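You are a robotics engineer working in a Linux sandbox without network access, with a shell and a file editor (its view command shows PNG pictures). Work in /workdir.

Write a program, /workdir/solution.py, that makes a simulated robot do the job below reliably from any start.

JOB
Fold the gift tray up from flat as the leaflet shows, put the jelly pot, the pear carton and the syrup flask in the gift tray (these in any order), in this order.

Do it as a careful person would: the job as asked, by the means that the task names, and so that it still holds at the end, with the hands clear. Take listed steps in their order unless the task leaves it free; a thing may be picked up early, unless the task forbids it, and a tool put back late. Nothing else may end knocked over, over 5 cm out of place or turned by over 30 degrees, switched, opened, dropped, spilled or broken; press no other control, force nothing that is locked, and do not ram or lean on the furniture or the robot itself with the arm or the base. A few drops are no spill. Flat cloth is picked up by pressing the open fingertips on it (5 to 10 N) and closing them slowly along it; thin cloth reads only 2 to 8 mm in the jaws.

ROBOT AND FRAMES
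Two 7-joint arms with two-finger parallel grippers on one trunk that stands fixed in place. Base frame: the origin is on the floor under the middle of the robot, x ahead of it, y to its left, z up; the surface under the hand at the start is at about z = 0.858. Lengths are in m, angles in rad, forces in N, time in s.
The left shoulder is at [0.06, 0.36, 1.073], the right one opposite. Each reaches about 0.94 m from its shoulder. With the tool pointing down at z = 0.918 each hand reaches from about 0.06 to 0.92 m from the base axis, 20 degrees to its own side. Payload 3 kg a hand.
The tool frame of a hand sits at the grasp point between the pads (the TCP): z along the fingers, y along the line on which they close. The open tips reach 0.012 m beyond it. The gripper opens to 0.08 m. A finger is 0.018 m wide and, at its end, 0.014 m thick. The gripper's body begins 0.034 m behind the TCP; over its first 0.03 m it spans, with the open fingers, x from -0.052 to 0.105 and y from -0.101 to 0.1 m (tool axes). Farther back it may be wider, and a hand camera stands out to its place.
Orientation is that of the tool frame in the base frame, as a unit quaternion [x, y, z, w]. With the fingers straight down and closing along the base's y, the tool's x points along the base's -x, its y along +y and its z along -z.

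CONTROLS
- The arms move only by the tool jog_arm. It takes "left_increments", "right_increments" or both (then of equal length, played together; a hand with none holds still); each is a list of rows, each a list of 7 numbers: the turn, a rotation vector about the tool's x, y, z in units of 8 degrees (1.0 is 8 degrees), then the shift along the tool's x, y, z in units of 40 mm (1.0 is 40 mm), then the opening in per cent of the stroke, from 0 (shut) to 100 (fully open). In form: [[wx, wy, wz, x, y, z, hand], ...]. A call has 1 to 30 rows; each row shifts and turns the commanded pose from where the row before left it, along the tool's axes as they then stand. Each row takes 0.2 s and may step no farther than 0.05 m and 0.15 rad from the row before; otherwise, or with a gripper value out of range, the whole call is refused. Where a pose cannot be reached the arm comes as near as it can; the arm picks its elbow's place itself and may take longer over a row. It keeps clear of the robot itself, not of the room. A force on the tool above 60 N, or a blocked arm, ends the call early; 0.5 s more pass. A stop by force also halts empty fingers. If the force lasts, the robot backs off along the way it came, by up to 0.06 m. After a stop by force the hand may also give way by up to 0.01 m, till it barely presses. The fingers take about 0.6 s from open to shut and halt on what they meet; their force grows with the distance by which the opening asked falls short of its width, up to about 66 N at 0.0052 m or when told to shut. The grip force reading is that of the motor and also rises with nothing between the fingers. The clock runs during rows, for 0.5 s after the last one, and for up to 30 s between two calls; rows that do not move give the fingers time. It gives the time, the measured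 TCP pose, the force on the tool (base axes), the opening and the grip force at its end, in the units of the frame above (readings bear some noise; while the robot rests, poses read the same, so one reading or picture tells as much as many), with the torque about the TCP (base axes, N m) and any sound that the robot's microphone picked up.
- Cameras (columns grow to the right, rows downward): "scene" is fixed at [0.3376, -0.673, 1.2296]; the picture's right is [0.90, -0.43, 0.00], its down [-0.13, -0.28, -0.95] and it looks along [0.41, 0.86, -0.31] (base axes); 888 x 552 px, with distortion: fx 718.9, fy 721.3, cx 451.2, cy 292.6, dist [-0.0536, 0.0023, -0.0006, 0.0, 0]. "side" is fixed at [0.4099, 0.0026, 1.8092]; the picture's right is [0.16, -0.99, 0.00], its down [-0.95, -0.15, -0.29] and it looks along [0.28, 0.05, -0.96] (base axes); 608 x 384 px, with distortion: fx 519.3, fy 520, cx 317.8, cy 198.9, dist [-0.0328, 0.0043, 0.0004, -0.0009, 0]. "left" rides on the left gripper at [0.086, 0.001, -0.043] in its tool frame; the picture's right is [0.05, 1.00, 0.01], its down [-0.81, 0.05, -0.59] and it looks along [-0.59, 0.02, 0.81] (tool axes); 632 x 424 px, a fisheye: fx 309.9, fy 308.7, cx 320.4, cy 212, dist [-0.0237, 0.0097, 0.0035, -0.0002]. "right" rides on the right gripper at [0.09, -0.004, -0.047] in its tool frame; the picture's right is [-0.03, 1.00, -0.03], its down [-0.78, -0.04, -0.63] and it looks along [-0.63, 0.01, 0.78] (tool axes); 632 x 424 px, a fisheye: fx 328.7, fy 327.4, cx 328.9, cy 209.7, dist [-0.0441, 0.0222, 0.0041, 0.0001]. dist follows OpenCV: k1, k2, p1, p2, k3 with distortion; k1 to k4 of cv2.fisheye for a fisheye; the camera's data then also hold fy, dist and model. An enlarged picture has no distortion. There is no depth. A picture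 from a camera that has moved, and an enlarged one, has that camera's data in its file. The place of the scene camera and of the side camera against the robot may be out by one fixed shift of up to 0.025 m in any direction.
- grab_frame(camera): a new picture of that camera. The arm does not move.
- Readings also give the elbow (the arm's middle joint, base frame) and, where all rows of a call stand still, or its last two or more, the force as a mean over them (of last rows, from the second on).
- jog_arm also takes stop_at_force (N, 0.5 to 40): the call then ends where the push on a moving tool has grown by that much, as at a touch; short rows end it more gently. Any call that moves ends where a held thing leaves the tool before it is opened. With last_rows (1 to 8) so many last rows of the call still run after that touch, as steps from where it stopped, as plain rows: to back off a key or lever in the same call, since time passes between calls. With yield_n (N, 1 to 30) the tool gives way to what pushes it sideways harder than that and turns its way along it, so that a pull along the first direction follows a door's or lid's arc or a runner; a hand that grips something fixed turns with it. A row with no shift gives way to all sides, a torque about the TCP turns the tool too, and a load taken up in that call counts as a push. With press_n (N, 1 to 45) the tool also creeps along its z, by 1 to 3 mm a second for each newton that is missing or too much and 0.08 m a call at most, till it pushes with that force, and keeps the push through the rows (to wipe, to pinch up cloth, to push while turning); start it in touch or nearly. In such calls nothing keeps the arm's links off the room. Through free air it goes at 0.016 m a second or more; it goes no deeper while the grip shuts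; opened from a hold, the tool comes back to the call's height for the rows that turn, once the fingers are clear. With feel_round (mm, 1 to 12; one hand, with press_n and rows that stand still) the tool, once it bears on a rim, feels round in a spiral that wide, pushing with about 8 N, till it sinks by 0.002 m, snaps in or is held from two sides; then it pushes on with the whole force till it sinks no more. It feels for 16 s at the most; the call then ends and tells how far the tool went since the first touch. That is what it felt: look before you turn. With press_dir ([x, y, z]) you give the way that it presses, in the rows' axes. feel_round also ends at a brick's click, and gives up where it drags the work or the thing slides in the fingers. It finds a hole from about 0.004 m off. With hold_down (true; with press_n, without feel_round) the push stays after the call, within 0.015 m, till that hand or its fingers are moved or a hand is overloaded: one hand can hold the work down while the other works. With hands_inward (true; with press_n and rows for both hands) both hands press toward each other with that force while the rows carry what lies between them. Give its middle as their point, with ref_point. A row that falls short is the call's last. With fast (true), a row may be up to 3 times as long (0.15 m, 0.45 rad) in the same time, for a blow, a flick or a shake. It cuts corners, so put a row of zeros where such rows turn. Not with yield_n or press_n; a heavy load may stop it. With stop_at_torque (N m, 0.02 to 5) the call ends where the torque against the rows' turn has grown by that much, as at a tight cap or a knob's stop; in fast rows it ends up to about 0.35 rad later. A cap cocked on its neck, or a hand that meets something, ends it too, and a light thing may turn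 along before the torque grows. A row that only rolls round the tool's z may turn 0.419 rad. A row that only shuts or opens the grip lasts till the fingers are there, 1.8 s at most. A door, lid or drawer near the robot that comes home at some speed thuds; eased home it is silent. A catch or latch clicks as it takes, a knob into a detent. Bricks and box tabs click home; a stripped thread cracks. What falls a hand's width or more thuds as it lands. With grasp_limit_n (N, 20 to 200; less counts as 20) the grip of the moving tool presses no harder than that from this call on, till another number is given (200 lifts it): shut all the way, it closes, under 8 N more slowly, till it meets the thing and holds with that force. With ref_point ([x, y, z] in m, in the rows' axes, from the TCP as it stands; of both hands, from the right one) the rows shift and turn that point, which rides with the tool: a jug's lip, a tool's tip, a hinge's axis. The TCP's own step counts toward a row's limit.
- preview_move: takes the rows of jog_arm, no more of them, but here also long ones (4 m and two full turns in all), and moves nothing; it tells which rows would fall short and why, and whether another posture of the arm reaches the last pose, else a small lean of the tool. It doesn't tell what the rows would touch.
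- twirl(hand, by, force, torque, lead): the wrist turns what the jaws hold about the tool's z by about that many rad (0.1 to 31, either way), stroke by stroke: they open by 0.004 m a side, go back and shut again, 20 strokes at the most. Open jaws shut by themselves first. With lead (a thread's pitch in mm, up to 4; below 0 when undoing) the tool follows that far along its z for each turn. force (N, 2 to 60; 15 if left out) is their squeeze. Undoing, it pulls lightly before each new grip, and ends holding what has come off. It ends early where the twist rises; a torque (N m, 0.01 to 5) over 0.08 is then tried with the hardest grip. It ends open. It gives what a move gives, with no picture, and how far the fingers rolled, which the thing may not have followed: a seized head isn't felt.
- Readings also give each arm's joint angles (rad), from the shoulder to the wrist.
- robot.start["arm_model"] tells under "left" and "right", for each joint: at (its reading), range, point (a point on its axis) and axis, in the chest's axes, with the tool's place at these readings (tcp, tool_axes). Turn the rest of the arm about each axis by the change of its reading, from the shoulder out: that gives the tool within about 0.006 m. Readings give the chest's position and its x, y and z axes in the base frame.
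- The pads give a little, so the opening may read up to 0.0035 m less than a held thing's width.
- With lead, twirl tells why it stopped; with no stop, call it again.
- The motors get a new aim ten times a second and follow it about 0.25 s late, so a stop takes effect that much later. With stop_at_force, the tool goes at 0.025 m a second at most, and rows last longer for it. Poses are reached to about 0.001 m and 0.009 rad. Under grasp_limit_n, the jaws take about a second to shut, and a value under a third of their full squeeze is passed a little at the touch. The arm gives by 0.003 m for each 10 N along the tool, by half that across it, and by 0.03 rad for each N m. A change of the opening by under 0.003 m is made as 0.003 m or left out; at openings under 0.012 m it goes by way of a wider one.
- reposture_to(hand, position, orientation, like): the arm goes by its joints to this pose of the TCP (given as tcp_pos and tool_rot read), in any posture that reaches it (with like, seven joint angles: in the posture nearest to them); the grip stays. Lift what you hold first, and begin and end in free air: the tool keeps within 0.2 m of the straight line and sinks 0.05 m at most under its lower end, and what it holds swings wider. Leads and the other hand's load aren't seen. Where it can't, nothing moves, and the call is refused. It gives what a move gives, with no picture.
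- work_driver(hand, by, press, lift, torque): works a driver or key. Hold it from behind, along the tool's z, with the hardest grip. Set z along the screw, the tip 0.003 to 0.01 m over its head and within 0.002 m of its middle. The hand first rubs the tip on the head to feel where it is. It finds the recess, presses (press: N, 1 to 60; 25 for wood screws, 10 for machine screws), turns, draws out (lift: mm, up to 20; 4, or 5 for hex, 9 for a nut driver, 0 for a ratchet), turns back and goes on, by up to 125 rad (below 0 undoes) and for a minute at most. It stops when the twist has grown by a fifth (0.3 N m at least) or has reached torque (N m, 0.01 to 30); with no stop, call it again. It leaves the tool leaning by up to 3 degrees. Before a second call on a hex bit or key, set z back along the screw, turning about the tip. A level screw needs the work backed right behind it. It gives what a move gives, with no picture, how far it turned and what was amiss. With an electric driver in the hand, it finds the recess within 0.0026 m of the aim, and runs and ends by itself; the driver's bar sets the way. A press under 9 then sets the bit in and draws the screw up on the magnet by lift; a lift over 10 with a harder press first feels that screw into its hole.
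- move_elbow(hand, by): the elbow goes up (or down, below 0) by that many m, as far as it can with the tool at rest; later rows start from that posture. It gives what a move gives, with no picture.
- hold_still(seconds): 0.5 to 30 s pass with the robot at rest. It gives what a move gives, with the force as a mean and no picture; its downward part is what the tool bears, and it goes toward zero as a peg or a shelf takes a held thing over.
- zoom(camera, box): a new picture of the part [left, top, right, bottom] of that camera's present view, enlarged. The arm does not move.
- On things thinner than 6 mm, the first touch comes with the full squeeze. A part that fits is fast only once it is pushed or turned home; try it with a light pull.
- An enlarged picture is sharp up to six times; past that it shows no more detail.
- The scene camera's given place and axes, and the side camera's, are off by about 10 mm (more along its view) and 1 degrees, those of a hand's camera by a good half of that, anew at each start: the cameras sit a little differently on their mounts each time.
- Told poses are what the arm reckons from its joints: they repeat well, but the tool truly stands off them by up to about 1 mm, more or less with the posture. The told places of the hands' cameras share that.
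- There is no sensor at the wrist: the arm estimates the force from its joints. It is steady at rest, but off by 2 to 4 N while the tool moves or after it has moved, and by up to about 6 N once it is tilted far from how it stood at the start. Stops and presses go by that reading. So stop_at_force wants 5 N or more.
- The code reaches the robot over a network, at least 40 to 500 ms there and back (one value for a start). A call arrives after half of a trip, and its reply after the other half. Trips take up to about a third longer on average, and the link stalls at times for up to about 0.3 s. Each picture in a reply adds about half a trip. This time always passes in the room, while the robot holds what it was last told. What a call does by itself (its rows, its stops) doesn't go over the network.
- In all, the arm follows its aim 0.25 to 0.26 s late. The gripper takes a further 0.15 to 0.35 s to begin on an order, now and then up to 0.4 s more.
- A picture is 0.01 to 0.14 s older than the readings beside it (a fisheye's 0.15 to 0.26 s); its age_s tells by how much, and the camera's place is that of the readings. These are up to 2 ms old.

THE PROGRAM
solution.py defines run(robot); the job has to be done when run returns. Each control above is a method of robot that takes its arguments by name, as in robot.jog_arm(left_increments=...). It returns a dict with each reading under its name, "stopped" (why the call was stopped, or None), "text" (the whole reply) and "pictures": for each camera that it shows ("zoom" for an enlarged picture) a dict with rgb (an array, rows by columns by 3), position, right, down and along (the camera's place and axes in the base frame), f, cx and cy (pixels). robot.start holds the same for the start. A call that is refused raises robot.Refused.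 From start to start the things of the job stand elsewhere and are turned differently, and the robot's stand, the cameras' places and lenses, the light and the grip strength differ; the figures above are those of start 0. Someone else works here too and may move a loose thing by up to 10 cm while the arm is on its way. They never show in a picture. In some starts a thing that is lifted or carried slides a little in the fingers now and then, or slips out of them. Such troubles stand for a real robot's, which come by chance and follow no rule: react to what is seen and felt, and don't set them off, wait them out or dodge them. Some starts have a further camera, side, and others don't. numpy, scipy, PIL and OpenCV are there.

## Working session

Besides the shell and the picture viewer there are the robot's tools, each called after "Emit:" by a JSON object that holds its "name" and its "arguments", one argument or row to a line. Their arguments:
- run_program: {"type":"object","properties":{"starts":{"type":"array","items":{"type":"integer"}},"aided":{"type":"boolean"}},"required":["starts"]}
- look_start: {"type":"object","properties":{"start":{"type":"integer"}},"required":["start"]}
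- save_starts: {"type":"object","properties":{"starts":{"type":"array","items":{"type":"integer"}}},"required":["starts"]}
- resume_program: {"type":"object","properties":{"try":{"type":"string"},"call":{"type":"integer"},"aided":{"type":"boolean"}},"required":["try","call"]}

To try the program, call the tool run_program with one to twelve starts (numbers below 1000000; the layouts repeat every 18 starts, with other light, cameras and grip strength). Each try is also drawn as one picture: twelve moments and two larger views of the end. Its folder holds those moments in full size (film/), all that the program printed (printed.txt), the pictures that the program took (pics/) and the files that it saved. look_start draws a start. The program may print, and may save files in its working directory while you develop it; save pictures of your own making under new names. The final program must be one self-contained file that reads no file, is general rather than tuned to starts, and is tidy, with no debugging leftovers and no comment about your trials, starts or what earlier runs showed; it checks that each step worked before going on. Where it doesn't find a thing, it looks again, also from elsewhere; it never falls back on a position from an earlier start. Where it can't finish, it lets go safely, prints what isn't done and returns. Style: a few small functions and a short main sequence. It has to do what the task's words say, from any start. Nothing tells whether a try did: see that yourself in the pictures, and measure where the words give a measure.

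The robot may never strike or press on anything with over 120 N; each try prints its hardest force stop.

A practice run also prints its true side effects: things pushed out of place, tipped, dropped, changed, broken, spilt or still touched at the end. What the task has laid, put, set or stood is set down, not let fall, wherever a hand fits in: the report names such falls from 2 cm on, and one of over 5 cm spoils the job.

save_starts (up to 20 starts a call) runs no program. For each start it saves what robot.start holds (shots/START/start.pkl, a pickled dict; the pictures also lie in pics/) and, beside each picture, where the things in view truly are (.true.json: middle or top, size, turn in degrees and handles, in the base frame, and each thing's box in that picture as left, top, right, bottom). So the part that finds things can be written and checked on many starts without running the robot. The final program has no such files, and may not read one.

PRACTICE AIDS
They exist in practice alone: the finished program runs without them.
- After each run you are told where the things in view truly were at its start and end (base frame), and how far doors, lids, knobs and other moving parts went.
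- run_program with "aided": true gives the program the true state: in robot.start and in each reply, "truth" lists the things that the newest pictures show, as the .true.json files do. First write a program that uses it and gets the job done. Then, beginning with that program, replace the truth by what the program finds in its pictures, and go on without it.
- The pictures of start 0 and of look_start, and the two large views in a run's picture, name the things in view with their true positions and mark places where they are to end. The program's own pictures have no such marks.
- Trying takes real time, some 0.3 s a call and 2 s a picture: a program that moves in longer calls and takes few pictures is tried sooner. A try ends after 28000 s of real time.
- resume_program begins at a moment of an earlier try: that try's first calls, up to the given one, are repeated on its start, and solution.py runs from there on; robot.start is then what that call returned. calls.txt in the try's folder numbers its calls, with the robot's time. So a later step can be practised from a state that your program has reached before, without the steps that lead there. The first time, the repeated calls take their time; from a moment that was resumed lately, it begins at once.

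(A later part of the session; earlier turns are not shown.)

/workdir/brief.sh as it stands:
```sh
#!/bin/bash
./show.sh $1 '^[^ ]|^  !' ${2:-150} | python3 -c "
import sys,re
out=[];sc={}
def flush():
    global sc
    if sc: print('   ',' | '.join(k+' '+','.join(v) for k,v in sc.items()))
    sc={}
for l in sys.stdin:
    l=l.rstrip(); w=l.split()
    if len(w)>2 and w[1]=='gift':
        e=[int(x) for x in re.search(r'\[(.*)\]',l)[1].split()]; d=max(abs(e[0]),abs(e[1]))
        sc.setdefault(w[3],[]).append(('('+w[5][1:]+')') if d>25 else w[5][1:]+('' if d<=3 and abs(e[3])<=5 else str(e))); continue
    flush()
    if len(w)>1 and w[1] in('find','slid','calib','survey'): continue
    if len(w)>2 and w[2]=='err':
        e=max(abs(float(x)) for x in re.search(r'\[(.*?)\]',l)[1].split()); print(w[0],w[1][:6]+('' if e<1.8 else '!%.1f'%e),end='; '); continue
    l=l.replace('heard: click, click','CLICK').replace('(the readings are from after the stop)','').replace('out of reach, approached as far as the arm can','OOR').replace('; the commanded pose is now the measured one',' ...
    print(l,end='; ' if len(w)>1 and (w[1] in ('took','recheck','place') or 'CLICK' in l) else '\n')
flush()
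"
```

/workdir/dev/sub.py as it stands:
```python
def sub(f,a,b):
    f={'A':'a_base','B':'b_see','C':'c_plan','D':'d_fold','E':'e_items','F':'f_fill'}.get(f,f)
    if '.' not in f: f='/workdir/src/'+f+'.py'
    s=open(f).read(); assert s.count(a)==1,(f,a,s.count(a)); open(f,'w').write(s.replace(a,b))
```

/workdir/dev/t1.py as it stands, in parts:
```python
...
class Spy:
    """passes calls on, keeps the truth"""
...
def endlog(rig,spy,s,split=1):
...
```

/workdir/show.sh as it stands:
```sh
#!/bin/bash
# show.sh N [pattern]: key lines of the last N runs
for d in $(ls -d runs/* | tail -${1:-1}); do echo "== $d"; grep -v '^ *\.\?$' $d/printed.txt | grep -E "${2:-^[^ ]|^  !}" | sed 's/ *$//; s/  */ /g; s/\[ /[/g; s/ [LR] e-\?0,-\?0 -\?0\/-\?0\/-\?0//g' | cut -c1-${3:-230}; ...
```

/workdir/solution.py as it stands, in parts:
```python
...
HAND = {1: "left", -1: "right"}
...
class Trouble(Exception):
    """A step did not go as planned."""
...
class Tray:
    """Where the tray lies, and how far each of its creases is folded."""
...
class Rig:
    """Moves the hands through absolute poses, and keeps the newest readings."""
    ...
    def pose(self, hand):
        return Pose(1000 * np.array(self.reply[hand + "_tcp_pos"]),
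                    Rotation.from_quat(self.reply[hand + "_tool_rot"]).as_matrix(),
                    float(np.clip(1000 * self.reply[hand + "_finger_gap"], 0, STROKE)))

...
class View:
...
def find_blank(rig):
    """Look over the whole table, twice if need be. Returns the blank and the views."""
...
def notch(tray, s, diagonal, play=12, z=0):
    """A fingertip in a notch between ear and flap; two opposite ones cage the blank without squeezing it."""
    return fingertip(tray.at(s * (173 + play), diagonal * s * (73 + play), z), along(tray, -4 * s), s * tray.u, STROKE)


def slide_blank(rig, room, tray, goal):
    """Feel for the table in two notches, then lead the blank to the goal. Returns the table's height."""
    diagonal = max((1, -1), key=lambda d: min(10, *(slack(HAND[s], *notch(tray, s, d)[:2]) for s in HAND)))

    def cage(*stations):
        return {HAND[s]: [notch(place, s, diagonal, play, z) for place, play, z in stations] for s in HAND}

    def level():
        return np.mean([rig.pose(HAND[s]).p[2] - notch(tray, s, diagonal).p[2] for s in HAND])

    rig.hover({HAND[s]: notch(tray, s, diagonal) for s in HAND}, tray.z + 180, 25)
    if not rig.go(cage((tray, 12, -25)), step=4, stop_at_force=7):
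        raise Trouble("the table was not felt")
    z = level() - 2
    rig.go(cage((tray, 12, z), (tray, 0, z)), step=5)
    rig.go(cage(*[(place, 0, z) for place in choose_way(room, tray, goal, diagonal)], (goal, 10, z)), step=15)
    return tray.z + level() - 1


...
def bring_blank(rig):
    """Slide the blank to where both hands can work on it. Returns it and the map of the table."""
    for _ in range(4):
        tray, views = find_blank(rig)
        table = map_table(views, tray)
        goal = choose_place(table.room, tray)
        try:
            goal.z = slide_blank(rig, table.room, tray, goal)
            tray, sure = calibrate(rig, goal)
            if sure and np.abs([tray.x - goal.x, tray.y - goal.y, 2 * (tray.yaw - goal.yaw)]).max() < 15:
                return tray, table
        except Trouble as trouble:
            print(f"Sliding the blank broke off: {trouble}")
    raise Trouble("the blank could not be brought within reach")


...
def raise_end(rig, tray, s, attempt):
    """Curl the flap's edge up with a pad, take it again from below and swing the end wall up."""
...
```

Emit:
{"name": "run_program", "arguments": {
  "starts": [2,8,9,10,11],
  "aided": true
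}}

```text
start 2: the program ran to its end; ended at 648 s after 337 calls; force stops 0; side effects: none; picture: runs/099_start2/film.png
truly, at the start (base frame, m): gift tray middle [0.557, 0.203, 0.857], turned 92.0 degrees; jelly pot middle [0.495, -0.166, 0.898], turned 3.0 degrees; gift tray inside top [0.553, 0.203, 0.858], turned 92.0 degrees; pear carton middle [0.581, -0.178, 0.91], turned -6.0 degrees; syrup flask middle [0.669, -0.157, 0.932], turned 120.0 degrees; hazelnut cup middle [0.581, -0.334, 0.893], turned -138.0 degrees; gift tray right board middle [0.575, -0.169, 0.861], turned -91.0 degrees; muesli bowl middle [0.787, -0.409, 0.883], turned 51.0 degrees; oat cup middle [0.555, -0.445, 0.893], turned -84.0 degrees; gift tray right back ear middle [0.464, 0.339, 0.857], turned to 0.0 degrees (shut 90.0, open 0.0); gift tray back wall middle [0.467, 0.2, 0.857], turned to 0.0 degrees (shut 90.0, open 0.0); gift tray leaflet middle [0.876, -0.017, 0.988], turned -98.0 degrees; gift tray right outer wall middle [0.553, 0.34, 0.857], turned to 0.0 degrees (shut 90.0, open 0.0); gift tray left inner wall middle [0.563, 0.011, 0.857], turned to 0.0 degrees (shut 90.0, open 0.0); gift tray right wall top middle [0.552, 0.368, 0.857], turned to 0.0 degrees (shut 90.0, open 0.0); gift tray right inner wall middle [0.551, 0.395, 0.857], turned to 0.0 degrees (shut 90.0, open 0.0)
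truly, at the end (base frame, m): gift tray middle [0.503, 0.18, 0.857], turned 90.0 degrees; jelly pot middle [0.504, 0.113, 0.889], turned 64.0 degrees; gift tray inside top [0.499, 0.18, 0.858], turned 90.0 degrees; pear carton middle [0.502, 0.237, 0.9], turned 90.0 degrees; syrup flask middle [0.48, 0.172, 0.922], turned 151.0 degrees; gift tray right wall top middle [0.503, 0.29, 0.905], turned to 88.3 degrees (shut 90.0, open 0.0); gift tray right inner wall middle [0.503, 0.286, 0.881], turned to 90.8 degrees (shut 90.0, open 0.0); gift tray right outer wall middle [0.503, 0.293, 0.881], turned to 89.4 degrees (shut 90.0, open 0.0); gift tray right front ear middle [0.54, 0.29, 0.88], turned to 89.6 degrees (shut 90.0, open 0.0); gift tray right back ear middle [0.465, 0.29, 0.88], turned to 89.6 degrees (shut 90.0, open 0.0); gift tray front wall middle [0.57, 0.18, 0.881], turned to 89.4 degrees (shut 90.0, open 0.0); gift tray back wall middle [0.436, 0.179, 0.881], turned to 89.4 degrees (shut 90.0, open 0.0); gift tray right board middle [0.575, -0.169, 0.861], turned -91.0 degrees; gift tray left wall top middle [0.504, 0.07, 0.905], turned to 87.8 degrees (shut 90.0, open 0.0); gift tray left inner wall middle [0.504, 0.073, 0.881], turned to 91.3 degrees (shut 90.0, open 0.0); gift tray left outer wall middle [0.504, 0.066, 0.881], turned to 89.4 degrees (shut 90.0, open 0.0)
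truly, parts that move: gift tray right back ear turns from 90 (shut) to 0 (open) degrees: 0 at the start, -78.9 to 158 on the way, 89.6 at the end; gift tray back wall turns from 90 (shut) to 0 (open) degrees: 0 at the start, -0.1 to 161.7 on the way, 89.4 at the end; gift tray right outer wall turns from 90 (shut) to 0 (open) degrees: 0 at the start, -0.1 to 90.6 on the way, 89.4 at the end; gift tray left inner wall turns from 90 (shut) to 0 (open) degrees: 0 at the start, 0 to 133.8 on the way, 91.3 at the end; gift tray right wall top turns from 90 (shut) to 0 (open) degrees: 0 at the start, 0 to 90 on the way, 88.3 at the end; gift tray right inner wall turns from 90 (shut) to 0 (open) degrees: 0 at the start, 0 to 130.6 on the way, 90.8 at the end; gift tray left back ear turns from 90 (shut) to 0 (open) degrees: 0 at the start, -78.9 to 155.7 on the way, 89.6 at the end; gift tray left wall top turns from 90 (shut) to 0 (open) degrees: 0 at the start, 0 to 89.3 on the way, 87.8 at the end
                                                                                                                                                                                                                                                                                                                                                                                                                                                                                                                                                                                                                                                                                                                                                                                                                                                                                                                                                                                                                                                                                                                                                                                                                                                                                                                                                                                                                                            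                                                                                                                                                                                                                                                                                                                                                                                                                                                                                                                                                                                                                                                                                                                                                                                                                                                                                                                                                                                                                                                                                                                                                      .

start 8: the program ran to its end; ended at 650 s after 334 calls; force stops 0; side effects: none; picture: runs/099_start8/film.png
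truly, at the start (base frame, m): gift tray middle [0.597, 0.071, 0.866], turned 116.0 degrees; jelly pot middle [0.644, -0.24, 0.912], turned -103.0 degrees; gift tray inside top [0.593, 0.069, 0.867], turned 116.0 degrees; pear carton middle [0.558, -0.201, 0.921], turned 34.0 degrees; syrup flask middle [0.484, -0.155, 0.941], turned -6.0 degrees; hazelnut cup middle [0.523, -0.353, 0.902], turned -110.0 degrees; gift tray right back ear middle [0.456, 0.157, 0.866], turned to 0.0 degrees (shut 90.0, open 0.0); gift tray right outer wall middle [0.537, 0.195, 0.866], turned to 0.0 degrees (shut 90.0, open 0.0); gift tray right wall top middle [0.525, 0.219, 0.866], turned to 0.0 degrees (shut 90.0, open 0.0); gift tray back wall middle [0.515, 0.032, 0.866], turned to 0.0 degrees (shut 90.0, open 0.0); gift tray right inner wall middle [0.513, 0.244, 0.866], turned to 0.0 degrees (shut 90.0, open 0.0); gift tray right board middle [0.562, -0.196, 0.871], turned 65.0 degrees; gift tray right front ear middle [0.617, 0.235, 0.866], turned to 0.0 degrees (shut 90.0, open 0.0); gift tray front wall middle [0.679, 0.11, 0.866], turned to 0.0 degrees (shut 90.0, open 0.0); gift tray left back ear middle [0.577, -0.093, 0.866], turned to 0.0 degrees (shut 90.0, open 0.0); gift tray left outer wall middle [0.657, -0.053, 0.866], turned to 0.0 degrees (shut 90.0, open 0.0)
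truly, at the end (base frame, m): gift tray middle [0.504, 0.18, 0.866], turned 101.0 degrees; jelly pot middle [0.515, 0.117, 0.902], turned -17.0 degrees; gift tray inside top [0.5, 0.18, 0.867], turned 101.0 degrees; pear carton middle [0.513, 0.246, 0.911], turned 11.0 degrees; syrup flask middle [0.481, 0.175, 0.931], turned 20.0 degrees; gift tray right wall top middle [0.484, 0.289, 0.914], turned to 87.7 degrees (shut 90.0, open 0.0); gift tray right inner wall middle [0.484, 0.285, 0.891], turned to 91.4 degrees (shut 90.0, open 0.0); gift tray right outer wall middle [0.483, 0.292, 0.89], turned to 89.4 degrees (shut 90.0, open 0.0); gift tray right front ear middle [0.52, 0.296, 0.889], turned to 89.6 degrees (shut 90.0, open 0.0); gift tray right back ear middle [0.447, 0.281, 0.889], turned to 89.6 degrees (shut 90.0, open 0.0); gift tray front wall middle [0.57, 0.193, 0.89], turned to 89.4 degrees (shut 90.0, open 0.0); gift tray back wall middle [0.439, 0.168, 0.89], turned to 89.4 degrees (shut 90.0, open 0.0); gift tray right board middle [0.562, -0.196, 0.871], turned 65.0 degrees; gift tray left wall top middle [0.525, 0.072, 0.914], turned to 87.8 degrees (shut 90.0, open 0.0); gift tray left inner wall middle [0.524, 0.076, 0.89], turned to 91.3 degrees (shut 90.0, open 0.0); hazelnut cup middle [0.523, -0.353, 0.902], turned -110.0 degrees
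truly, parts that move: gift tray right back ear turns from 90 (shut) to 0 (open) degrees: 0 at the start, -78.9 to 156.8 on the way, 89.6 at the end; gift tray right outer wall turns from 90 (shut) to 0 (open) degrees: 0 at the start, -0.1 to 90.6 on the way, 89.4 at the end; gift tray right wall top turns from 90 (shut) to 0 (open) degrees: 0 at the start, 0 to 89.8 on the way, 87.7 at the end; gift tray back wall turns from 90 (shut) to 0 (open) degrees: 0 at the start, -0.1 to 161.6 on the way, 89.4 at the end; gift tray right inner wall turns from 90 (shut) to 0 (open) degrees: 0 at the start, 0 to 130.3 on the way, 91.4 at the end; gift tray right front ear turns from 90 (shut) to 0 (open) degrees: 0 at the start, -72.9 to 154.5 on the way, 89.6 at the end; gift tray front wall turns from 90 (shut) to 0 (open) degrees: 0 at the start, -0.1 to 159.2 on the way, 89.4 at the end; gift tray left back ear turns from 90 (shut) to 0 (open) degrees: 0 at the start, -78.9 to 157.4 on the way, 89.6 at the end
                                                                                                                                                                                                                                                                                                                                                                                                                                                                                                                                                                                                                                                                                                                                                                                                                                                                                                                                                                                                                                                                                                                                                                                                                                                                                                                                                                                                                                   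                                                                                                                                                                                                                                                                                                                                                                                                                                                                                                                                                                                                                                                                                                                                                                                                                                                                                                                                                                                                                                                                                                                                                               .

start 9: the program ran to its end; ended at 503 s after 264 calls; force stops 0; side effects: none; picture: runs/099_start9/film.png
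truly, at the start (base frame, m): gift tray middle [0.541, 0.284, 0.863], turned -134.0 degrees; jelly pot middle [0.532, -0.036, 0.903], turned -59.0 degrees; gift tray inside top [0.544, 0.281, 0.865], turned -134.0 degrees; pear carton middle [0.611, -0.022, 0.915], turned 34.0 degrees; syrup flask middle [0.713, 0.005, 0.942], turned 120.0 degrees; gift tray front wall middle [0.475, 0.346, 0.863], turned to 0.0 degrees (shut 90.0, open 0.0); gift tray right front ear middle [0.38, 0.245, 0.863], turned to 0.0 degrees (shut 90.0, open 0.0); gift tray right outer wall middle [0.446, 0.184, 0.863], turned to 0.0 degrees (shut 90.0, open 0.0); gift tray right wall top middle [0.427, 0.165, 0.863], turned to 0.0 degrees (shut 90.0, open 0.0); gift tray right inner wall middle [0.408, 0.145, 0.863], turned to 0.0 degrees (shut 90.0, open 0.0); gift tray back wall middle [0.606, 0.221, 0.863], turned to 0.0 degrees (shut 90.0, open 0.0); gift tray right back ear middle [0.509, 0.121, 0.863], turned to 0.0 degrees (shut 90.0, open 0.0); gift tray left front ear middle [0.573, 0.446, 0.863], turned to 0.0 degrees (shut 90.0, open 0.0); hazelnut cup middle [0.548, -0.21, 0.899], turned -136.0 degrees; gift tray left outer wall middle [0.636, 0.383, 0.863], turned to 0.0 degrees (shut 90.0, open 0.0); gift tray left wall top middle [0.655, 0.403, 0.863], turned to 0.0 degrees (shut 90.0, open 0.0)
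truly, at the end (base frame, m): gift tray middle [0.507, 0.309, 0.863], turned -102.0 degrees; jelly pot middle [0.532, -0.036, 0.903], turned -59.0 degrees; gift tray inside top [0.511, 0.308, 0.865], turned -102.0 degrees; pear carton middle [0.611, -0.022, 0.915], turned 34.0 degrees; syrup flask middle [0.713, 0.005, 0.942], turned 120.0 degrees; gift tray left wall top middle [0.529, 0.417, 0.911], turned to 89.7 degrees (shut 90.0, open 0.0); gift tray right inner wall middle [0.471, 0.132, 0.893], turned to 42.2 degrees (shut 90.0, open 0.0); gift tray left outer wall middle [0.53, 0.42, 0.887], turned to 89.4 degrees (shut 90.0, open 0.0); gift tray left inner wall middle [0.528, 0.413, 0.888], turned to 89.4 degrees (shut 90.0, open 0.0); gift tray left front ear middle [0.492, 0.425, 0.887], turned to 89.5 degrees (shut 90.0, open 0.0); gift tray left back ear middle [0.567, 0.409, 0.887], turned to 89.5 degrees (shut 90.0, open 0.0); gift tray right front ear middle [0.446, 0.205, 0.887], turned to 80.5 degrees (shut 90.0, open 0.0); gift tray right back ear middle [0.522, 0.188, 0.887], turned to 78.6 degrees (shut 90.0, open 0.0); gift tray right wall top middle [0.474, 0.149, 0.873], turned to -0.3 degrees (shut 90.0, open 0.0); gift tray right outer wall middle [0.48, 0.175, 0.868], turned to 11.2 degrees (shut 90.0, open 0.0); gift tray front wall middle [0.441, 0.323, 0.887], turned to 87.7 degrees (shut 90.0, open 0.0)
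truly, parts that move: gift tray front wall turns from 90 (shut) to 0 (open) degrees: 0 at the start, -0.1 to 161.8 on the way, 87.7 at the end; gift tray right front ear turns from 90 (shut) to 0 (open) degrees: 0 at the start, -78.9 to 157.9 on the way, 80.5 at the end; gift tray right outer wall turns from 90 (shut) to 0 (open) degrees: 0 at the start, -0.1 to 14.2 on the way, 11.2 at the end; gift tray right wall top turns from 90 (shut) to 0 (open) degrees: 0 at the start, -0.5 to 8.7 on the way, -0.3 at the end; gift tray right inner wall turns from 90 (shut) to 0 (open) degrees: 0 at the start, 0 to 52.5 on the way, 42.2 at the end; gift tray back wall turns from 90 (shut) to 0 (open) degrees: 0 at the start, 0 to 159.4 on the way, 87.3 at the end; gift tray right back ear turns from 90 (shut) to 0 (open) degrees: 0 at the start, -67.4 to 154.3 on the way, 78.6 at the end; gift tray left front ear turns from 90 (shut) to 0 (open) degrees: 0 at the start, -78.9 to 155.9 on the way, 89.5 at the end
                                                                                                                                                                                                                                                                                                                                                                                                                                                                                                                                                                                                                                                                                                                                                                                                                                                                                                                                                                                                                                                                                                                                                                                                                                                                                                                                                                                                                                    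                                                                                                                                                                                                                                                                                                                                                                                                                                                                                                                                                                                                                                                                                                                                                                                                                                                                                                                                                                                                                                                                                                                                                              .

start 10: the program ran to its end; ended at 624 s after 330 calls; force stops 0; side effects: none; picture: runs/099_start10/film.png
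truly, at the start (base frame, m): gift tray middle [0.682, 0.187, 0.858], turned -47.0 degrees; jelly pot middle [0.66, -0.145, 0.899], turned 43.0 degrees; gift tray inside top [0.685, 0.19, 0.86], turned -47.0 degrees; pear carton middle [0.743, -0.127, 0.909], turned 28.0 degrees; syrup flask middle [0.815, -0.097, 0.936], turned -27.0 degrees; gift tray left front ear middle [0.521, 0.228, 0.858], turned to 0.0 degrees (shut 90.0, open 0.0); gift tray left inner wall middle [0.551, 0.327, 0.858], turned to 0.0 degrees (shut 90.0, open 0.0); gift tray left wall top middle [0.569, 0.308, 0.858], turned to 0.0 degrees (shut 90.0, open 0.0); gift tray left outer wall middle [0.588, 0.288, 0.858], turned to 0.0 degrees (shut 90.0, open 0.0); gift tray right board middle [0.733, -0.128, 0.863], turned -73.0 degrees; hazelnut cup middle [0.644, -0.336, 0.894], turned -71.0 degrees; gift tray left back ear middle [0.652, 0.35, 0.858], turned to 0.0 degrees (shut 90.0, open 0.0); juice glass middle [0.581, 0.504, 0.899], turned 97.0 degrees; gift tray right front ear middle [0.712, 0.025, 0.858], turned to 0.0 degrees (shut 90.0, open 0.0); gift tray front wall middle [0.615, 0.125, 0.858], turned to 0.0 degrees (shut 90.0, open 0.0); gift tray back wall middle [0.748, 0.249, 0.858], turned to 0.0 degrees (shut 90.0, open 0.0)
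truly, at the end (base frame, m): gift tray middle [0.499, 0.192, 0.858], turned -88.0 degrees; jelly pot middle [0.501, 0.126, 0.89], turned 120.0 degrees; pear carton middle [0.497, 0.25, 0.9], turned 92.0 degrees; syrup flask middle [0.477, 0.184, 0.927], turned 5.0 degrees; gift tray left wall top middle [0.495, 0.302, 0.906], turned to 88.5 degrees (shut 90.0, open 0.0); gift tray left inner wall middle [0.495, 0.299, 0.883], turned to 90.6 degrees (shut 90.0, open 0.0); gift tray left outer wall middle [0.495, 0.306, 0.882], turned to 89.4 degrees (shut 90.0, open 0.0); gift tray left back ear middle [0.533, 0.304, 0.881], turned to 89.6 degrees (shut 90.0, open 0.0); gift tray left front ear middle [0.458, 0.301, 0.881], turned to 89.6 degrees (shut 90.0, open 0.0); gift tray back wall middle [0.566, 0.195, 0.882], turned to 89.4 degrees (shut 90.0, open 0.0); gift tray front wall middle [0.433, 0.19, 0.882], turned to 89.4 degrees (shut 90.0, open 0.0); gift tray right board middle [0.733, -0.128, 0.863], turned -73.0 degrees; gift tray right wall top middle [0.503, 0.082, 0.906], turned to 88.5 degrees (shut 90.0, open 0.0); gift tray right inner wall middle [0.503, 0.086, 0.883], turned to 90.6 degrees (shut 90.0, open 0.0); gift tray right outer wall middle [0.503, 0.079, 0.882], turned to 89.4 degrees (shut 90.0, open 0.0); gift tray right back ear middle [0.541, 0.084, 0.881], turned to 89.6 degrees (shut 90.0, open 0.0)
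truly, parts that move: gift tray left front ear turns from 90 (shut) to 0 (open) degrees: 0 at the start, -78.9 to 154.6 on the way, 89.6 at the end; gift tray left inner wall turns from 90 (shut) to 0 (open) degrees: 0 at the start, 0 to 121.8 on the way, 90.6 at the end; gift tray left wall top turns from 90 (shut) to 0 (open) degrees: 0 at the start, 0 to 90.3 on the way, 88.5 at the end; gift tray left outer wall turns from 90 (shut) to 0 (open) degrees: 0 at the start, -0.1 to 90.6 on the way, 89.4 at the end; gift tray left back ear turns from 90 (shut) to 0 (open) degrees: 0 at the start, -73.6 to 154.2 on the way, 89.6 at the end; gift tray right front ear turns from 90 (shut) to 0 (open) degrees: 0 at the start, -78.9 to 154.4 on the way, 89.6 at the end; gift tray front wall turns from 90 (shut) to 0 (open) degrees: 0 at the start, -0.1 to 161.2 on the way, 89.4 at the end; gift tray back wall turns from 90 (shut) to 0 (open) degrees: 0 at the start, -0.1 to 159.4 on the way, 89.4 at the end
                                                                                                                                                                                                                                                                                                                                                                                                                                                                                                                                                                                                                                                                                                                                                                                                                                                                                                                                                                                                                                                                                                                                                                                                                                                                                                                                                                                                                                      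                                                                                                                                                                                                                                                                                                                                                                                                                                                                                                                                                                                                                                                                                                                                                                                                                                                                                                                                                                                                                                                                                                                                                            .

start 11: the program ran to its end; ended at 208 s after 101 calls; force stops 0; side effects: none; picture: runs/099_start11/film.png
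truly, at the start (base frame, m): gift tray middle [0.665, 0.236, 0.857], turned -107.0 degrees; jelly pot middle [0.622, -0.131, 0.898], turned -50.0 degrees; gift tray inside top [0.669, 0.235, 0.858], turned -107.0 degrees; pear carton middle [0.719, -0.117, 0.911], turned -85.0 degrees; syrup flask middle [0.811, -0.078, 0.927], turned 36.0 degrees; gift tray left front ear middle [0.621, 0.395, 0.857], turned to 0.0 degrees (shut 90.0, open 0.0); gift tray front wall middle [0.578, 0.263, 0.857], turned to 0.0 degrees (shut 90.0, open 0.0); hazelnut cup middle [0.702, -0.277, 0.893], turned -120.0 degrees; juice glass middle [0.548, 0.56, 0.898], turned 102.0 degrees; gift tray left outer wall middle [0.705, 0.367, 0.857], turned to 0.0 degrees (shut 90.0, open 0.0); gift tray left wall top middle [0.714, 0.393, 0.857], turned to 0.0 degrees (shut 90.0, open 0.0); gift tray left inner wall middle [0.722, 0.419, 0.857], turned to 0.0 degrees (shut 90.0, open 0.0); oat cup middle [0.724, -0.394, 0.893], turned -112.0 degrees; gift tray right board middle [0.722, -0.11, 0.861], turned -74.0 degrees; orange half middle [0.66, 0.588, 0.887], turned 102.0 degrees; gift tray right front ear middle [0.538, 0.129, 0.857], turned to 0.0 degrees (shut 90.0, open 0.0)
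truly, at the end (base frame, m): gift tray middle [0.665, 0.236, 0.857], turned -107.0 degrees; jelly pot middle [0.622, -0.131, 0.898], turned -50.0 degrees; gift tray inside top [0.669, 0.235, 0.858], turned -107.0 degrees; pear carton middle [0.719, -0.117, 0.911], turned -85.0 degrees; syrup flask middle [0.811, -0.078, 0.927], turned 36.0 degrees; gift tray right front ear middle [0.538, 0.129, 0.857], turned to 0.0 degrees (shut 90.0, open 0.0); gift tray right inner wall middle [0.608, 0.053, 0.857], turned to 0.0 degrees (shut 90.0, open 0.0); gift tray right wall top middle [0.616, 0.078, 0.857], turned to 0.0 degrees (shut 90.0, open 0.0); gift tray right outer wall middle [0.624, 0.104, 0.857], turned to 0.0 degrees (shut 90.0, open 0.0); gift tray front wall middle [0.578, 0.263, 0.857], turned to 0.0 degrees (shut 90.0, open 0.0); gift tray left front ear middle [0.621, 0.395, 0.857], turned to 0.0 degrees (shut 90.0, open 0.0); juice glass middle [0.548, 0.56, 0.898], turned 102.0 degrees; gift tray right back ear middle [0.709, 0.076, 0.857], turned to 0.0 degrees (shut 90.0, open 0.0); gift tray left outer wall middle [0.705, 0.367, 0.857], turned to 0.0 degrees (shut 90.0, open 0.0); gift tray left wall top middle [0.714, 0.393, 0.857], turned to 0.0 degrees (shut 90.0, open 0.0); gift tray left inner wall middle [0.722, 0.419, 0.857], turned to 0.0 degrees (shut 90.0, open 0.0)
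truly, parts that move: gift tray left front ear turns from 90 (shut) to 0 (open) degrees: 0 at the start, 0 to 0 on the way, 0 at the end; gift tray front wall turns from 90 (shut) to 0 (open) degrees: 0 at the start, 0 to 0 on the way, 0 at the end; gift tray left outer wall turns from 90 (shut) to 0 (open) degrees: 0 at the start, 0 to 0 on the way, 0 at the end; gift tray left wall top turns from 90 (shut) to 0 (open) degrees: 0 at the start, 0 to 0 on the way, 0 at the end; gift tray left inner wall turns from 90 (shut) to 0 (open) degrees: 0 at the start, 0 to 0 on the way, 0 at the end; gift tray right front ear turns from 90 (shut) to 0 (open) degrees: 0 at the start, 0 to 0 on the way, 0 at the end; gift tray right inner wall turns from 90 (shut) to 0 (open) degrees: 0 at the start, 0 to 0 on the way, 0 at the end; gift tray right wall top turns from 90 (shut) to 0 (open) degrees: 0 at the start, 0 to 0 on the way, 0 at the end
                                                                                                                                                                                                                                                                                                                                                                                                                                                                                                                                                                                                                                                                                                                                                                                                                                                                                                                                                                                                                                                                                                                                                                                                                                                                                                                                                                                                                                                                                                         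                                                                                                                                                                                                                                                                                                                                                                                                                                                                                                                                                                                                                                                                                                                                                                                                                                                                                                                                                                                                                                                                                         .
```

```bash
cd /workdir && ./brief.sh 5 200; ./show.sh 5 '^ hold' 60 | sed 's/ hold [0-9]* //; s/\.[0-9]*//g' | tr '\n' ';' | sed 's/==/\n/g'
```

```text
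== runs/099_start10
9 place (490.0 190.0 0.0 z860.0) w 0,0; 43 crease; 61 crease; 79 fold_w; 97 fold_w; 119 fold_e; 135 fold_e; 155 raise_; 177 press 8.5 0 z7.1 g9.5 10.0
 ! 181 CLICK 33.1 10.6; 182 press 9.3 2 z4.9 g10.0 5.3
194 lock_e; 209 raise_;  ! 228 CLICK 16.4 40.6; 229 press 8.5 2 z6.2 g10.0 8.8
246 lock_e; FOLDED 246
    pot .34 | carton .38 | flask .35
    carton .31
273 took pear carton [28.6 12. 24. 26. ] gap 41.0/41.1 3.7; 275 recheck -1.1 -2.6 c0.32; 278 set [0. 0.1 -1.4] [-1.1 -0.1 0.6]
    pot .33,(.13) | carton (.18),.39 | flask .34,(.17)
    pot .26
294 took jelly pot [15 0 24 26] gap 47.8/48.2 18.0; 296 recheck -1.2 -3.3 c0.29; 299 set [0.7 0.9 0.6] [0.9 -0.7 0.8]
    pot (.17),.32 | carton (.16),.39 | flask .35,(.17)
    flask .33
315 took syrup flask [15 12 24 26] gap 24.7/24.5 19.1; 317 recheck -1.4 -3.2 c0.29; 320 set [1.2 0.1 -1.3] [-1.5 -0.7 -0.2]
    pot (.17),.29 | carton (.17),.39 | flask (.15),.34
The tray is folded, and the three gifts stand in it.
== runs/099_start11
9 place (490.0 220.0 5.0 z860.0) w 0,0; 34 place (490.0 220.0 5.0 z860.0) w 0,0; 59 place (490.0 220.0 5.0 z860.0) w 0,0; 84 place (490.0 220.0 5.0 z860.0) w 0,0; The tray is neither fully folded nor filled: the blank could not be brought within reach.
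== runs/099_start2
10 place (490.0 210.0 0.0 z860.0) w 0,0; 45 crease; 62 crease; 81 fold_w; 99 fold_w; 121 fold_e; 137 fold_e; 156 raise_;  ! 174 CLICK 35.9 8.4; 175 press 8.5 2 z6.0 g9.6 8.0
189 lock_e; 204 raise_; 226 press 8.5 0 z7.3 g10.5 9.0
 ! 230 CLICK 16.4 18.1; 231 press 9.3 2 z6.3 g9.9 2.7
248 lock_e; FOLDED 248
    pot .32[-1, 0, 1, -6, 3] | carton .33 | flask .32
    carton .30
280 took pear carton [-7.1 0. 24. 26. ] gap 36.6/36.9 32.7; 282 recheck 0.2 -3.4 c0.30; 285 set [-1. -0.9 0.4] [-2. 0.2 2. ]
    pot .32[-1, -1, 1, -6, 3],(.16) | carton (.23),.35 | flask .32,(.11)
    pot .27[3, 2, 1, -6, 3]
301 took jelly pot [30 0 24 26] gap 44.1/46.6 20.3; 303 recheck -0.2 -1.9 c0.29; 306 set [0.9 0.9 0.9] [-1.3 -0.2 2.6]
    pot (.14),.35 | carton (.21),.35 | flask .32,(.12)
    flask .26
322 took syrup flask [15 0 24 26] gap 23.1/22.9 20.3; 324 recheck 0.1 -2.2 c0.33; 327 set [0.3 -0.3 -3.7] [-1.1 0.8 0. ]
    pot (.15),.30 | carton (.21),.34 | flask (.10),.31
The tray is folded, and the three gifts stand in it.
== runs/099_start8
9 place (490.0 230.0 10.0 z860.0) w 0,0; 45 crease; 62 crease; 81 fold_w; 98 fold_w; 120 fold_e; 137 fold_e; 157 raise_;  ! 175 CLICK 38.4 9.7; 176 press 8.5 2 z5.8 g10.6 6.4
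189 lock_e; 205 raise_; 227 press 8.5 0 z7.4 g10.8 5.6
 ! 231 CLICK 14.3 19.5; 232 press 9.3 2 z6.7 g10.1 3.9
249 lock_e; FOLDED 249
    pot .27 | carton .35 | flask .34
    carton .26
277 took pear carton [34.3 0. 17. 26. ] gap 37.2/36.7 3.4; 279 recheck 0.7 -1.9 c0.28; 282 set [0.4 -0.2 -0.8] [0.9 0.8 -0.1]
    pot .27,(.11) | carton (.18),.36 | flask .32,(.13)
    pot .27
298 took jelly pot [15 0 24 26] gap 49.0/47.3 21.3; 300 recheck 0.2 -2.2 c0.37; 303 set [-0.7 -0.2 -0.8] [0.7 -0.6 0.2]
    pot (.19),.28 | carton (.17),.35 | flask .33,(.14)
    flask .29
319 took syrup flask [30 0 24 26] gap 23.0/22.7 21.3; 321 recheck 0.1 -1.9 c0.34; 324 set [-0.1 -0.6 -0.9] [-0.7 0.8 1. ]
    pot (.18),.26 | carton (.17),.35 | flask (.11),.29
The tray is folded, and the three gifts stand in it.
== runs/099_start9
10 place (500.0 310.0 -10.0 z860.0) w 0,0; 44 crease; 63 crease; 84 fold_w; 102 fold_w; 125 fold_e; 142 fold_e; 163 raise_;  ! 175 the left forearm leant on something, up to 7 N
 ! 183 CLICK 40.2 9.4; 184 press 8.5 2 z6.3 g10.4 8.9
198 lock_e; 214 raise_; 230 raise_; 246 raise_; 262 raise_; The tray is neither fully folded nor filled: raise_end did not work.

 runs/099_start10;42 [-0 -3 -29] [-0 -0 43];42 [-1 -3 -27 ] [-0 -1 45];38 [-1 -1 -23] [-1 -1 38];38 [-6 1 -21] [-4 -0 39];28 [-4 -3 -20] [-3 -3 28];28 [-3 1 -11] [-8 1 28];44 [-7 -6 -31 ] [-2 -2 43];33 [-4 -3 -22] [-2 -3 32];44 [-5 2 -17] [-6 2 45];33 [-4 1 -14] [-5 3 35];
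 runs/099_start11;
 runs/099_start2;42 [1 -1 -32] [-1 -1 43];42 [0 -0 -26] [0 -0 42 ];38 [2 0 -23] [1 0 38];38 [-5 2 -21] [-5 2 38];28 [-3 -1 -19] [-1 -0 31];28 [-2 1 -11] [-5 2 29];44 [-4 -3 -28] [-2 -3 45];33 [-4 -2 -21] [-3 -3 34];44 [-5 1 -17] [-6 1 44];33 [-4 1 -14] [-3 1 34];
 runs/099_start8;42 [2 -0 -33] [-1 -0 42];42 [-2 -3 -25] [-0 0 42];38 [0 -0 -24] [-0 -0 39];38 [-5 1 -21] [-5 -0 38 ];28 [-2 -3 -19] [-2 -2 28];28 [-4 1 -13] [-4 2 30 ];44 [-4 -5 -30] [-2 -3 45];33 [-1 -3 -22] [-1 -2 33];44 [-6 2 -19] [-4 -0 44];33 [-3 0 -13] [-6 3 32];
 runs/099_start9;42 [-3 1 -29] [-1 1 42];42 [-2 0 -29] [-1 0 43];38 [-1 -0 -27 ] [-1 -0 40];38 [-5 0 -18] [-6 1 37];28 [-3 -2 -21] [-2 -1 28];28 [-4 0 -13] [-3 -0 29];44 [-4 -5 -34] [-0 -2 44 ];33 [-3 -2 -23] [-2 -2 33];44 [-5 1 -19] [-5 -0 44];44 [-7 1 -20] [-7 0 43];44 [-6 0 -19] [-6 0 46];44 [-6 1 -19] [-7 1 46];
```

```bash
cd /workdir && grep -v '^ *\.\?$' runs/099_start11/printed.txt | sed 's/ *$//; s/  */ /g; s/ [LR] e-\?0,-\?0 -\?0\/-\?0\/-\?0//g' | cut -c1-200 | head -8;  grep -v '^ *\.\?$' runs/099_start9/printed.txt | sed 's/ *$//; s/  */ /g' | cut -c1-170 | grep -v hold| tail -16; sed -n 9,16p runs/099_start11/calls.txt
```

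```text
9 find (666.5 234.3 -17.3 z860.0) w 0,0
 true (665.0 236.0 -17.2 z855.5) w 0,0
9 place (490.0 220.0 5.0 z860.0) w 0,0
 . 11 stopped in row 4 (left hand): the force on the tool changed by as much as was asked; the commanded pose now lies on the row's line, as far along as the tool got
13 slid z 877.2 (664.6 235.8 -17.2 z855.5) w 0,0
24 calib (549.3 252.9 15.0 z877.2) w 0,0 False true (664.6 235.8 -17.2 z855.5) w 0,0 [-80.6 12.2 -17.4 1.8 9.3 2.3] [-1.1 -1.9 -1.2 0. -0.9 1.2]
34 find (666.3 234.7 -17.2 z860.0) w 0,0
 true (664.6 235.8 -17.2 z855.5) w 0,0
163 raise_end err [-0.3 -0.1 -0.3] c0.48 (500.8 307.2 -11.3 z861.5) w 82,82 L e80,80 34/2/35 R e79,80 0/-0/0
 read (500.5 307.1 -11.6 z861.7) w 81,82 L e78,79 33/10/16 R e78,80 0/0/0
 ! 175 the left forearm leant on something, up to 7 N
 ! 183 heard: click, click 40.2 9.4
184 press 8.5 2 z6.3 g10.4 8.9
198 lock_end err [-0.5 0. -0.1] c0.48 (502.4 310.2 -11.3 z861.5) w 88,88 L e90,90 89/90/89 R e79,80 0/-0/0
 read (501.9 310.2 -11.4 z861.7) w 88,88 L e78,79 90/90/98 R e78,80 0/0/0
214 raise_end err [-0.1 -0.7 -0.3] c0.45 (503.4 310.8 -11.3 z861.5) w 87,88 L e90,90 89/90/89 R e79,80 12/-0/40
 read (503.3 310.1 -11.6 z861.7) w 87,88 L e90,90 90/90/90 R e78,80 11/4/35
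230 raise_end err [-0.5 -0.1 -0.2] c0.44 (504.2 310.0 -11.3 z861.5) w 87,88 L e90,90 89/90/89 R e79,80 12/-0/41
 read (503.7 309.9 -11.5 z861.7) w 87,88 L e90,90 90/90/90 R e78,80 12/4/37
246 raise_end err [-0.4 -0.5 -0. ] c0.45 (505.4 310.0 -11.6 z861.5) w 87,88 L e90,90 89/90/89 R e79,80 11/-0/42
 read (505.0 309.5 -11.7 z861.7) w 87,88 L e90,90 90/90/90 R e78,80 11/4/37
262 raise_end err [-0. -0. 0.2] c0.44 (506.8 309.2 -11.8 z861.5) w 87,88 L e90,90 89/90/89 R e79,80 11/-0/42
 read (506.8 309.2 -11.6 z861.7) w 87,88 L e90,90 90/90/90 R e78,80 11/4/38
The tray is neither fully folded nor filled: raise_end did not work.
9 12.3 s grab_frame
10 21.6 s jog_arm
11 23.2 s jog_arm
12 24.9 s jog_arm
13 30.6 s jog_arm
14 32.8 s jog_arm
15 36.6 s jog_arm
16 36.9 s grab_frame
```

View /workdir/runs/099_start11/film.png

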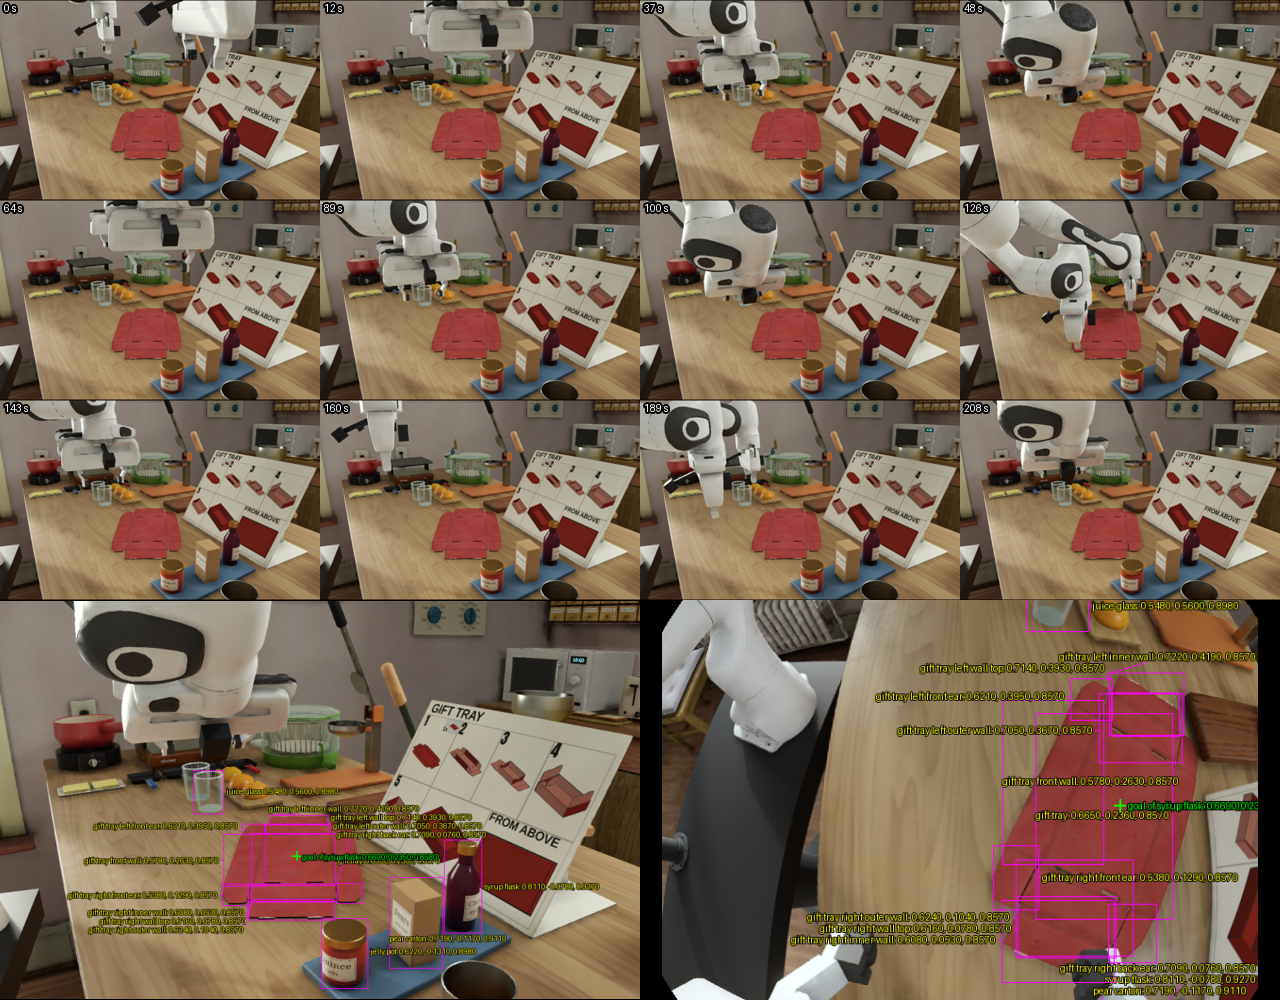

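```bash
cd /workdir && python3 - <<'E'
exec(open('/workdir/dev/sub.py').read())
sub('C','''def slide_blank(rig, room, tray, goal):''','''def slide_blank(rig, room, tray, goal, favoured):''')
sub('C','''max((1, -1), key=lambda d: min(10,''','''max((favoured, -favoured), key=lambda d: min(6,''')
sub('C','''    def level():
        return np.mean([rig.pose(HAND[s]).p[2] - notch(tray, s, diagonal).p[2] for s in HAND])
''','''    def levels():
        return np.array([rig.pose(HAND[s]).p[2] - notch(tray, s, diagonal).p[2] for s in HAND])
''')
sub('C','''    if not rig.go(cage((tray, 12, -25)), step=4, stop_at_force=7):
        raise Trouble("the table was not felt")
    z = level() - 2
''','''    touched = [rig.go({hand: path}, step=4, stop_at_force=7) for hand, path in cage((tray, 12, -25)).items()]
    if not all(touched) or np.ptp(levels()) > 4:
        raise Trouble("the table was not felt in both notches")
    z = levels().mean() - 2
''')
sub('C','tray.z + level() - 1','tray.z + levels().mean() - 1')
sub('C','''    for _ in range(4):
        tray, views = find_blank(rig)''','''    for favoured in (1, -1, 1, -1):
        rig.mounts = {hand: np.zeros(6) for hand in HAND.values()}
        tray, views = find_blank(rig)''')
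sub('C','slide_blank(rig, table.room, tray, goal)','slide_blank(rig, table.room, tray, goal, favoured)')
E
cat > dev/t6.py <<'E'
def run(robot):
    spy=Spy(robot); rig=Rig(spy); spy.grab_frame(camera='left'); spy.grab_frame(camera='right'); t=Tray(501.9,310.2,-11.4,861.7)
    try:
        go=endlog(rig,spy,-1,1); raise_end(rig,t,-1,0)
    except Trouble as e: print('TROUBLE',e)
    finally: print(' '*3000+'.')
E
cat src/*.py dev/t1.py dev/t6.py > solution.py
```

```text
(no output)
```

Emit:
{"name": "resume_program", "arguments": {
  "try": "099_start9",
  "call": 198,
  "aided": true
}}

```text
start 9: the program ran to its end; ended at 397 s after 36 calls; force stops 0; side effects: gift tray is still touched; picture: runs/100_start9/film.png
truly, at the start (base frame, m): gift tray middle [0.541, 0.284, 0.863], turned -134.0 degrees; jelly pot middle [0.532, -0.036, 0.903], turned -59.0 degrees; gift tray inside top [0.544, 0.281, 0.865], turned -134.0 degrees; pear carton middle [0.611, -0.022, 0.915], turned 34.0 degrees; syrup flask middle [0.713, 0.005, 0.942], turned 120.0 degrees; gift tray front wall middle [0.475, 0.346, 0.863], turned to 0.0 degrees (shut 90.0, open 0.0); gift tray right front ear middle [0.38, 0.245, 0.863], turned to 0.0 degrees (shut 90.0, open 0.0); gift tray right outer wall middle [0.446, 0.184, 0.863], turned to 0.0 degrees (shut 90.0, open 0.0); gift tray right wall top middle [0.427, 0.165, 0.863], turned to 0.0 degrees (shut 90.0, open 0.0); gift tray right inner wall middle [0.408, 0.145, 0.863], turned to 0.0 degrees (shut 90.0, open 0.0); gift tray back wall middle [0.606, 0.221, 0.863], turned to 0.0 degrees (shut 90.0, open 0.0); gift tray right back ear middle [0.509, 0.121, 0.863], turned to 0.0 degrees (shut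 90.0, open 0.0); gift tray left front ear middle [0.573, 0.446, 0.863], turned to 0.0 degrees (shut 90.0, open 0.0); hazelnut cup middle [0.548, -0.21, 0.899], turned -136.0 degrees; gift tray left outer wall middle [0.636, 0.383, 0.863], turned to 0.0 degrees (shut 90.0, open 0.0); gift tray left wall top middle [0.655, 0.403, 0.863], turned to 0.0 degrees (shut 90.0, open 0.0)
truly, at the end (base frame, m): gift tray middle [0.503, 0.311, 0.863], turned -101.0 degrees; jelly pot middle [0.532, -0.036, 0.903], turned -59.0 degrees; gift tray inside top [0.507, 0.31, 0.865], turned -101.0 degrees; pear carton middle [0.611, -0.022, 0.915], turned 34.0 degrees; syrup flask middle [0.713, 0.005, 0.942], turned 120.0 degrees; gift tray left front ear middle [0.488, 0.426, 0.887], turned to 89.5 degrees (shut 90.0, open 0.0); gift tray front wall middle [0.437, 0.324, 0.887], turned to 87.6 degrees (shut 90.0, open 0.0); gift tray right inner wall middle [0.47, 0.147, 0.915], turned to 37.4 degrees (shut 90.0, open 0.0); gift tray left inner wall middle [0.524, 0.415, 0.888], turned to 89.4 degrees (shut 90.0, open 0.0); gift tray right wall top middle [0.472, 0.157, 0.891], turned to 1.4 degrees (shut 90.0, open 0.0); gift tray left outer wall middle [0.526, 0.422, 0.887], turned to 89.4 degrees (shut 90.0, open 0.0); gift tray left wall top middle [0.525, 0.419, 0.911], turned to 89.8 degrees (shut 90.0, open 0.0); gift tray right outer wall middle [0.477, 0.18, 0.876], turned to 32.4 degrees (shut 90.0, open 0.0); gift tray right front ear middle [0.443, 0.206, 0.887], turned to 81.6 degrees (shut 90.0, open 0.0); gift tray right back ear middle [0.518, 0.191, 0.887], turned to 81.5 degrees (shut 90.0, open 0.0); gift tray left back ear middle [0.562, 0.411, 0.887],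 turned to 89.5 degrees (shut 90.0, open 0.0)
truly, parts that move: gift tray front wall turns from 90 (shut) to 0 (open) degrees: 0 at the start, -0.1 to 161.8 on the way, 87.6 at the end; gift tray right front ear turns from 90 (shut) to 0 (open) degrees: 0 at the start, -78.9 to 157.9 on the way, 81.6 at the end; gift tray right outer wall turns from 90 (shut) to 0 (open) degrees: 0 at the start, -0.1 to 71.8 on the way, 32.4 at the end; gift tray right wall top turns from 90 (shut) to 0 (open) degrees: 0 at the start, 0 to 14.8 on the way, 1.4 at the end; gift tray right inner wall turns from 90 (shut) to 0 (open) degrees: 0 at the start, 0 to 69.1 on the way, 37.4 at the end; gift tray back wall turns from 90 (shut) to 0 (open) degrees: 0 at the start, 0 to 159.4 on the way, 87 at the end; gift tray right back ear turns from 90 (shut) to 0 (open) degrees: 0 at the start, -67.4 to 154.3 on the way, 81.5 at the end; gift tray left front ear turns from 90 (shut) to 0 (open) degrees: 0 at the start, -78.9 to 155.9 on the way, 89.5 at the end
                                                                                                                                                                                                                                                                                                                                                                                                                                                                                                                                                                                                                                                                                                                                                                                                                                                                                                                                                                                                                                                                                                                                                                                                                                                                                                                                                                                           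                                                                                                                                                                                                                                                                                                                                                                                                                                                                                                                                                                                                                                                                                                                                                                                                                                                                                                                                                                                                                                                                                                                                                                                                       .
```

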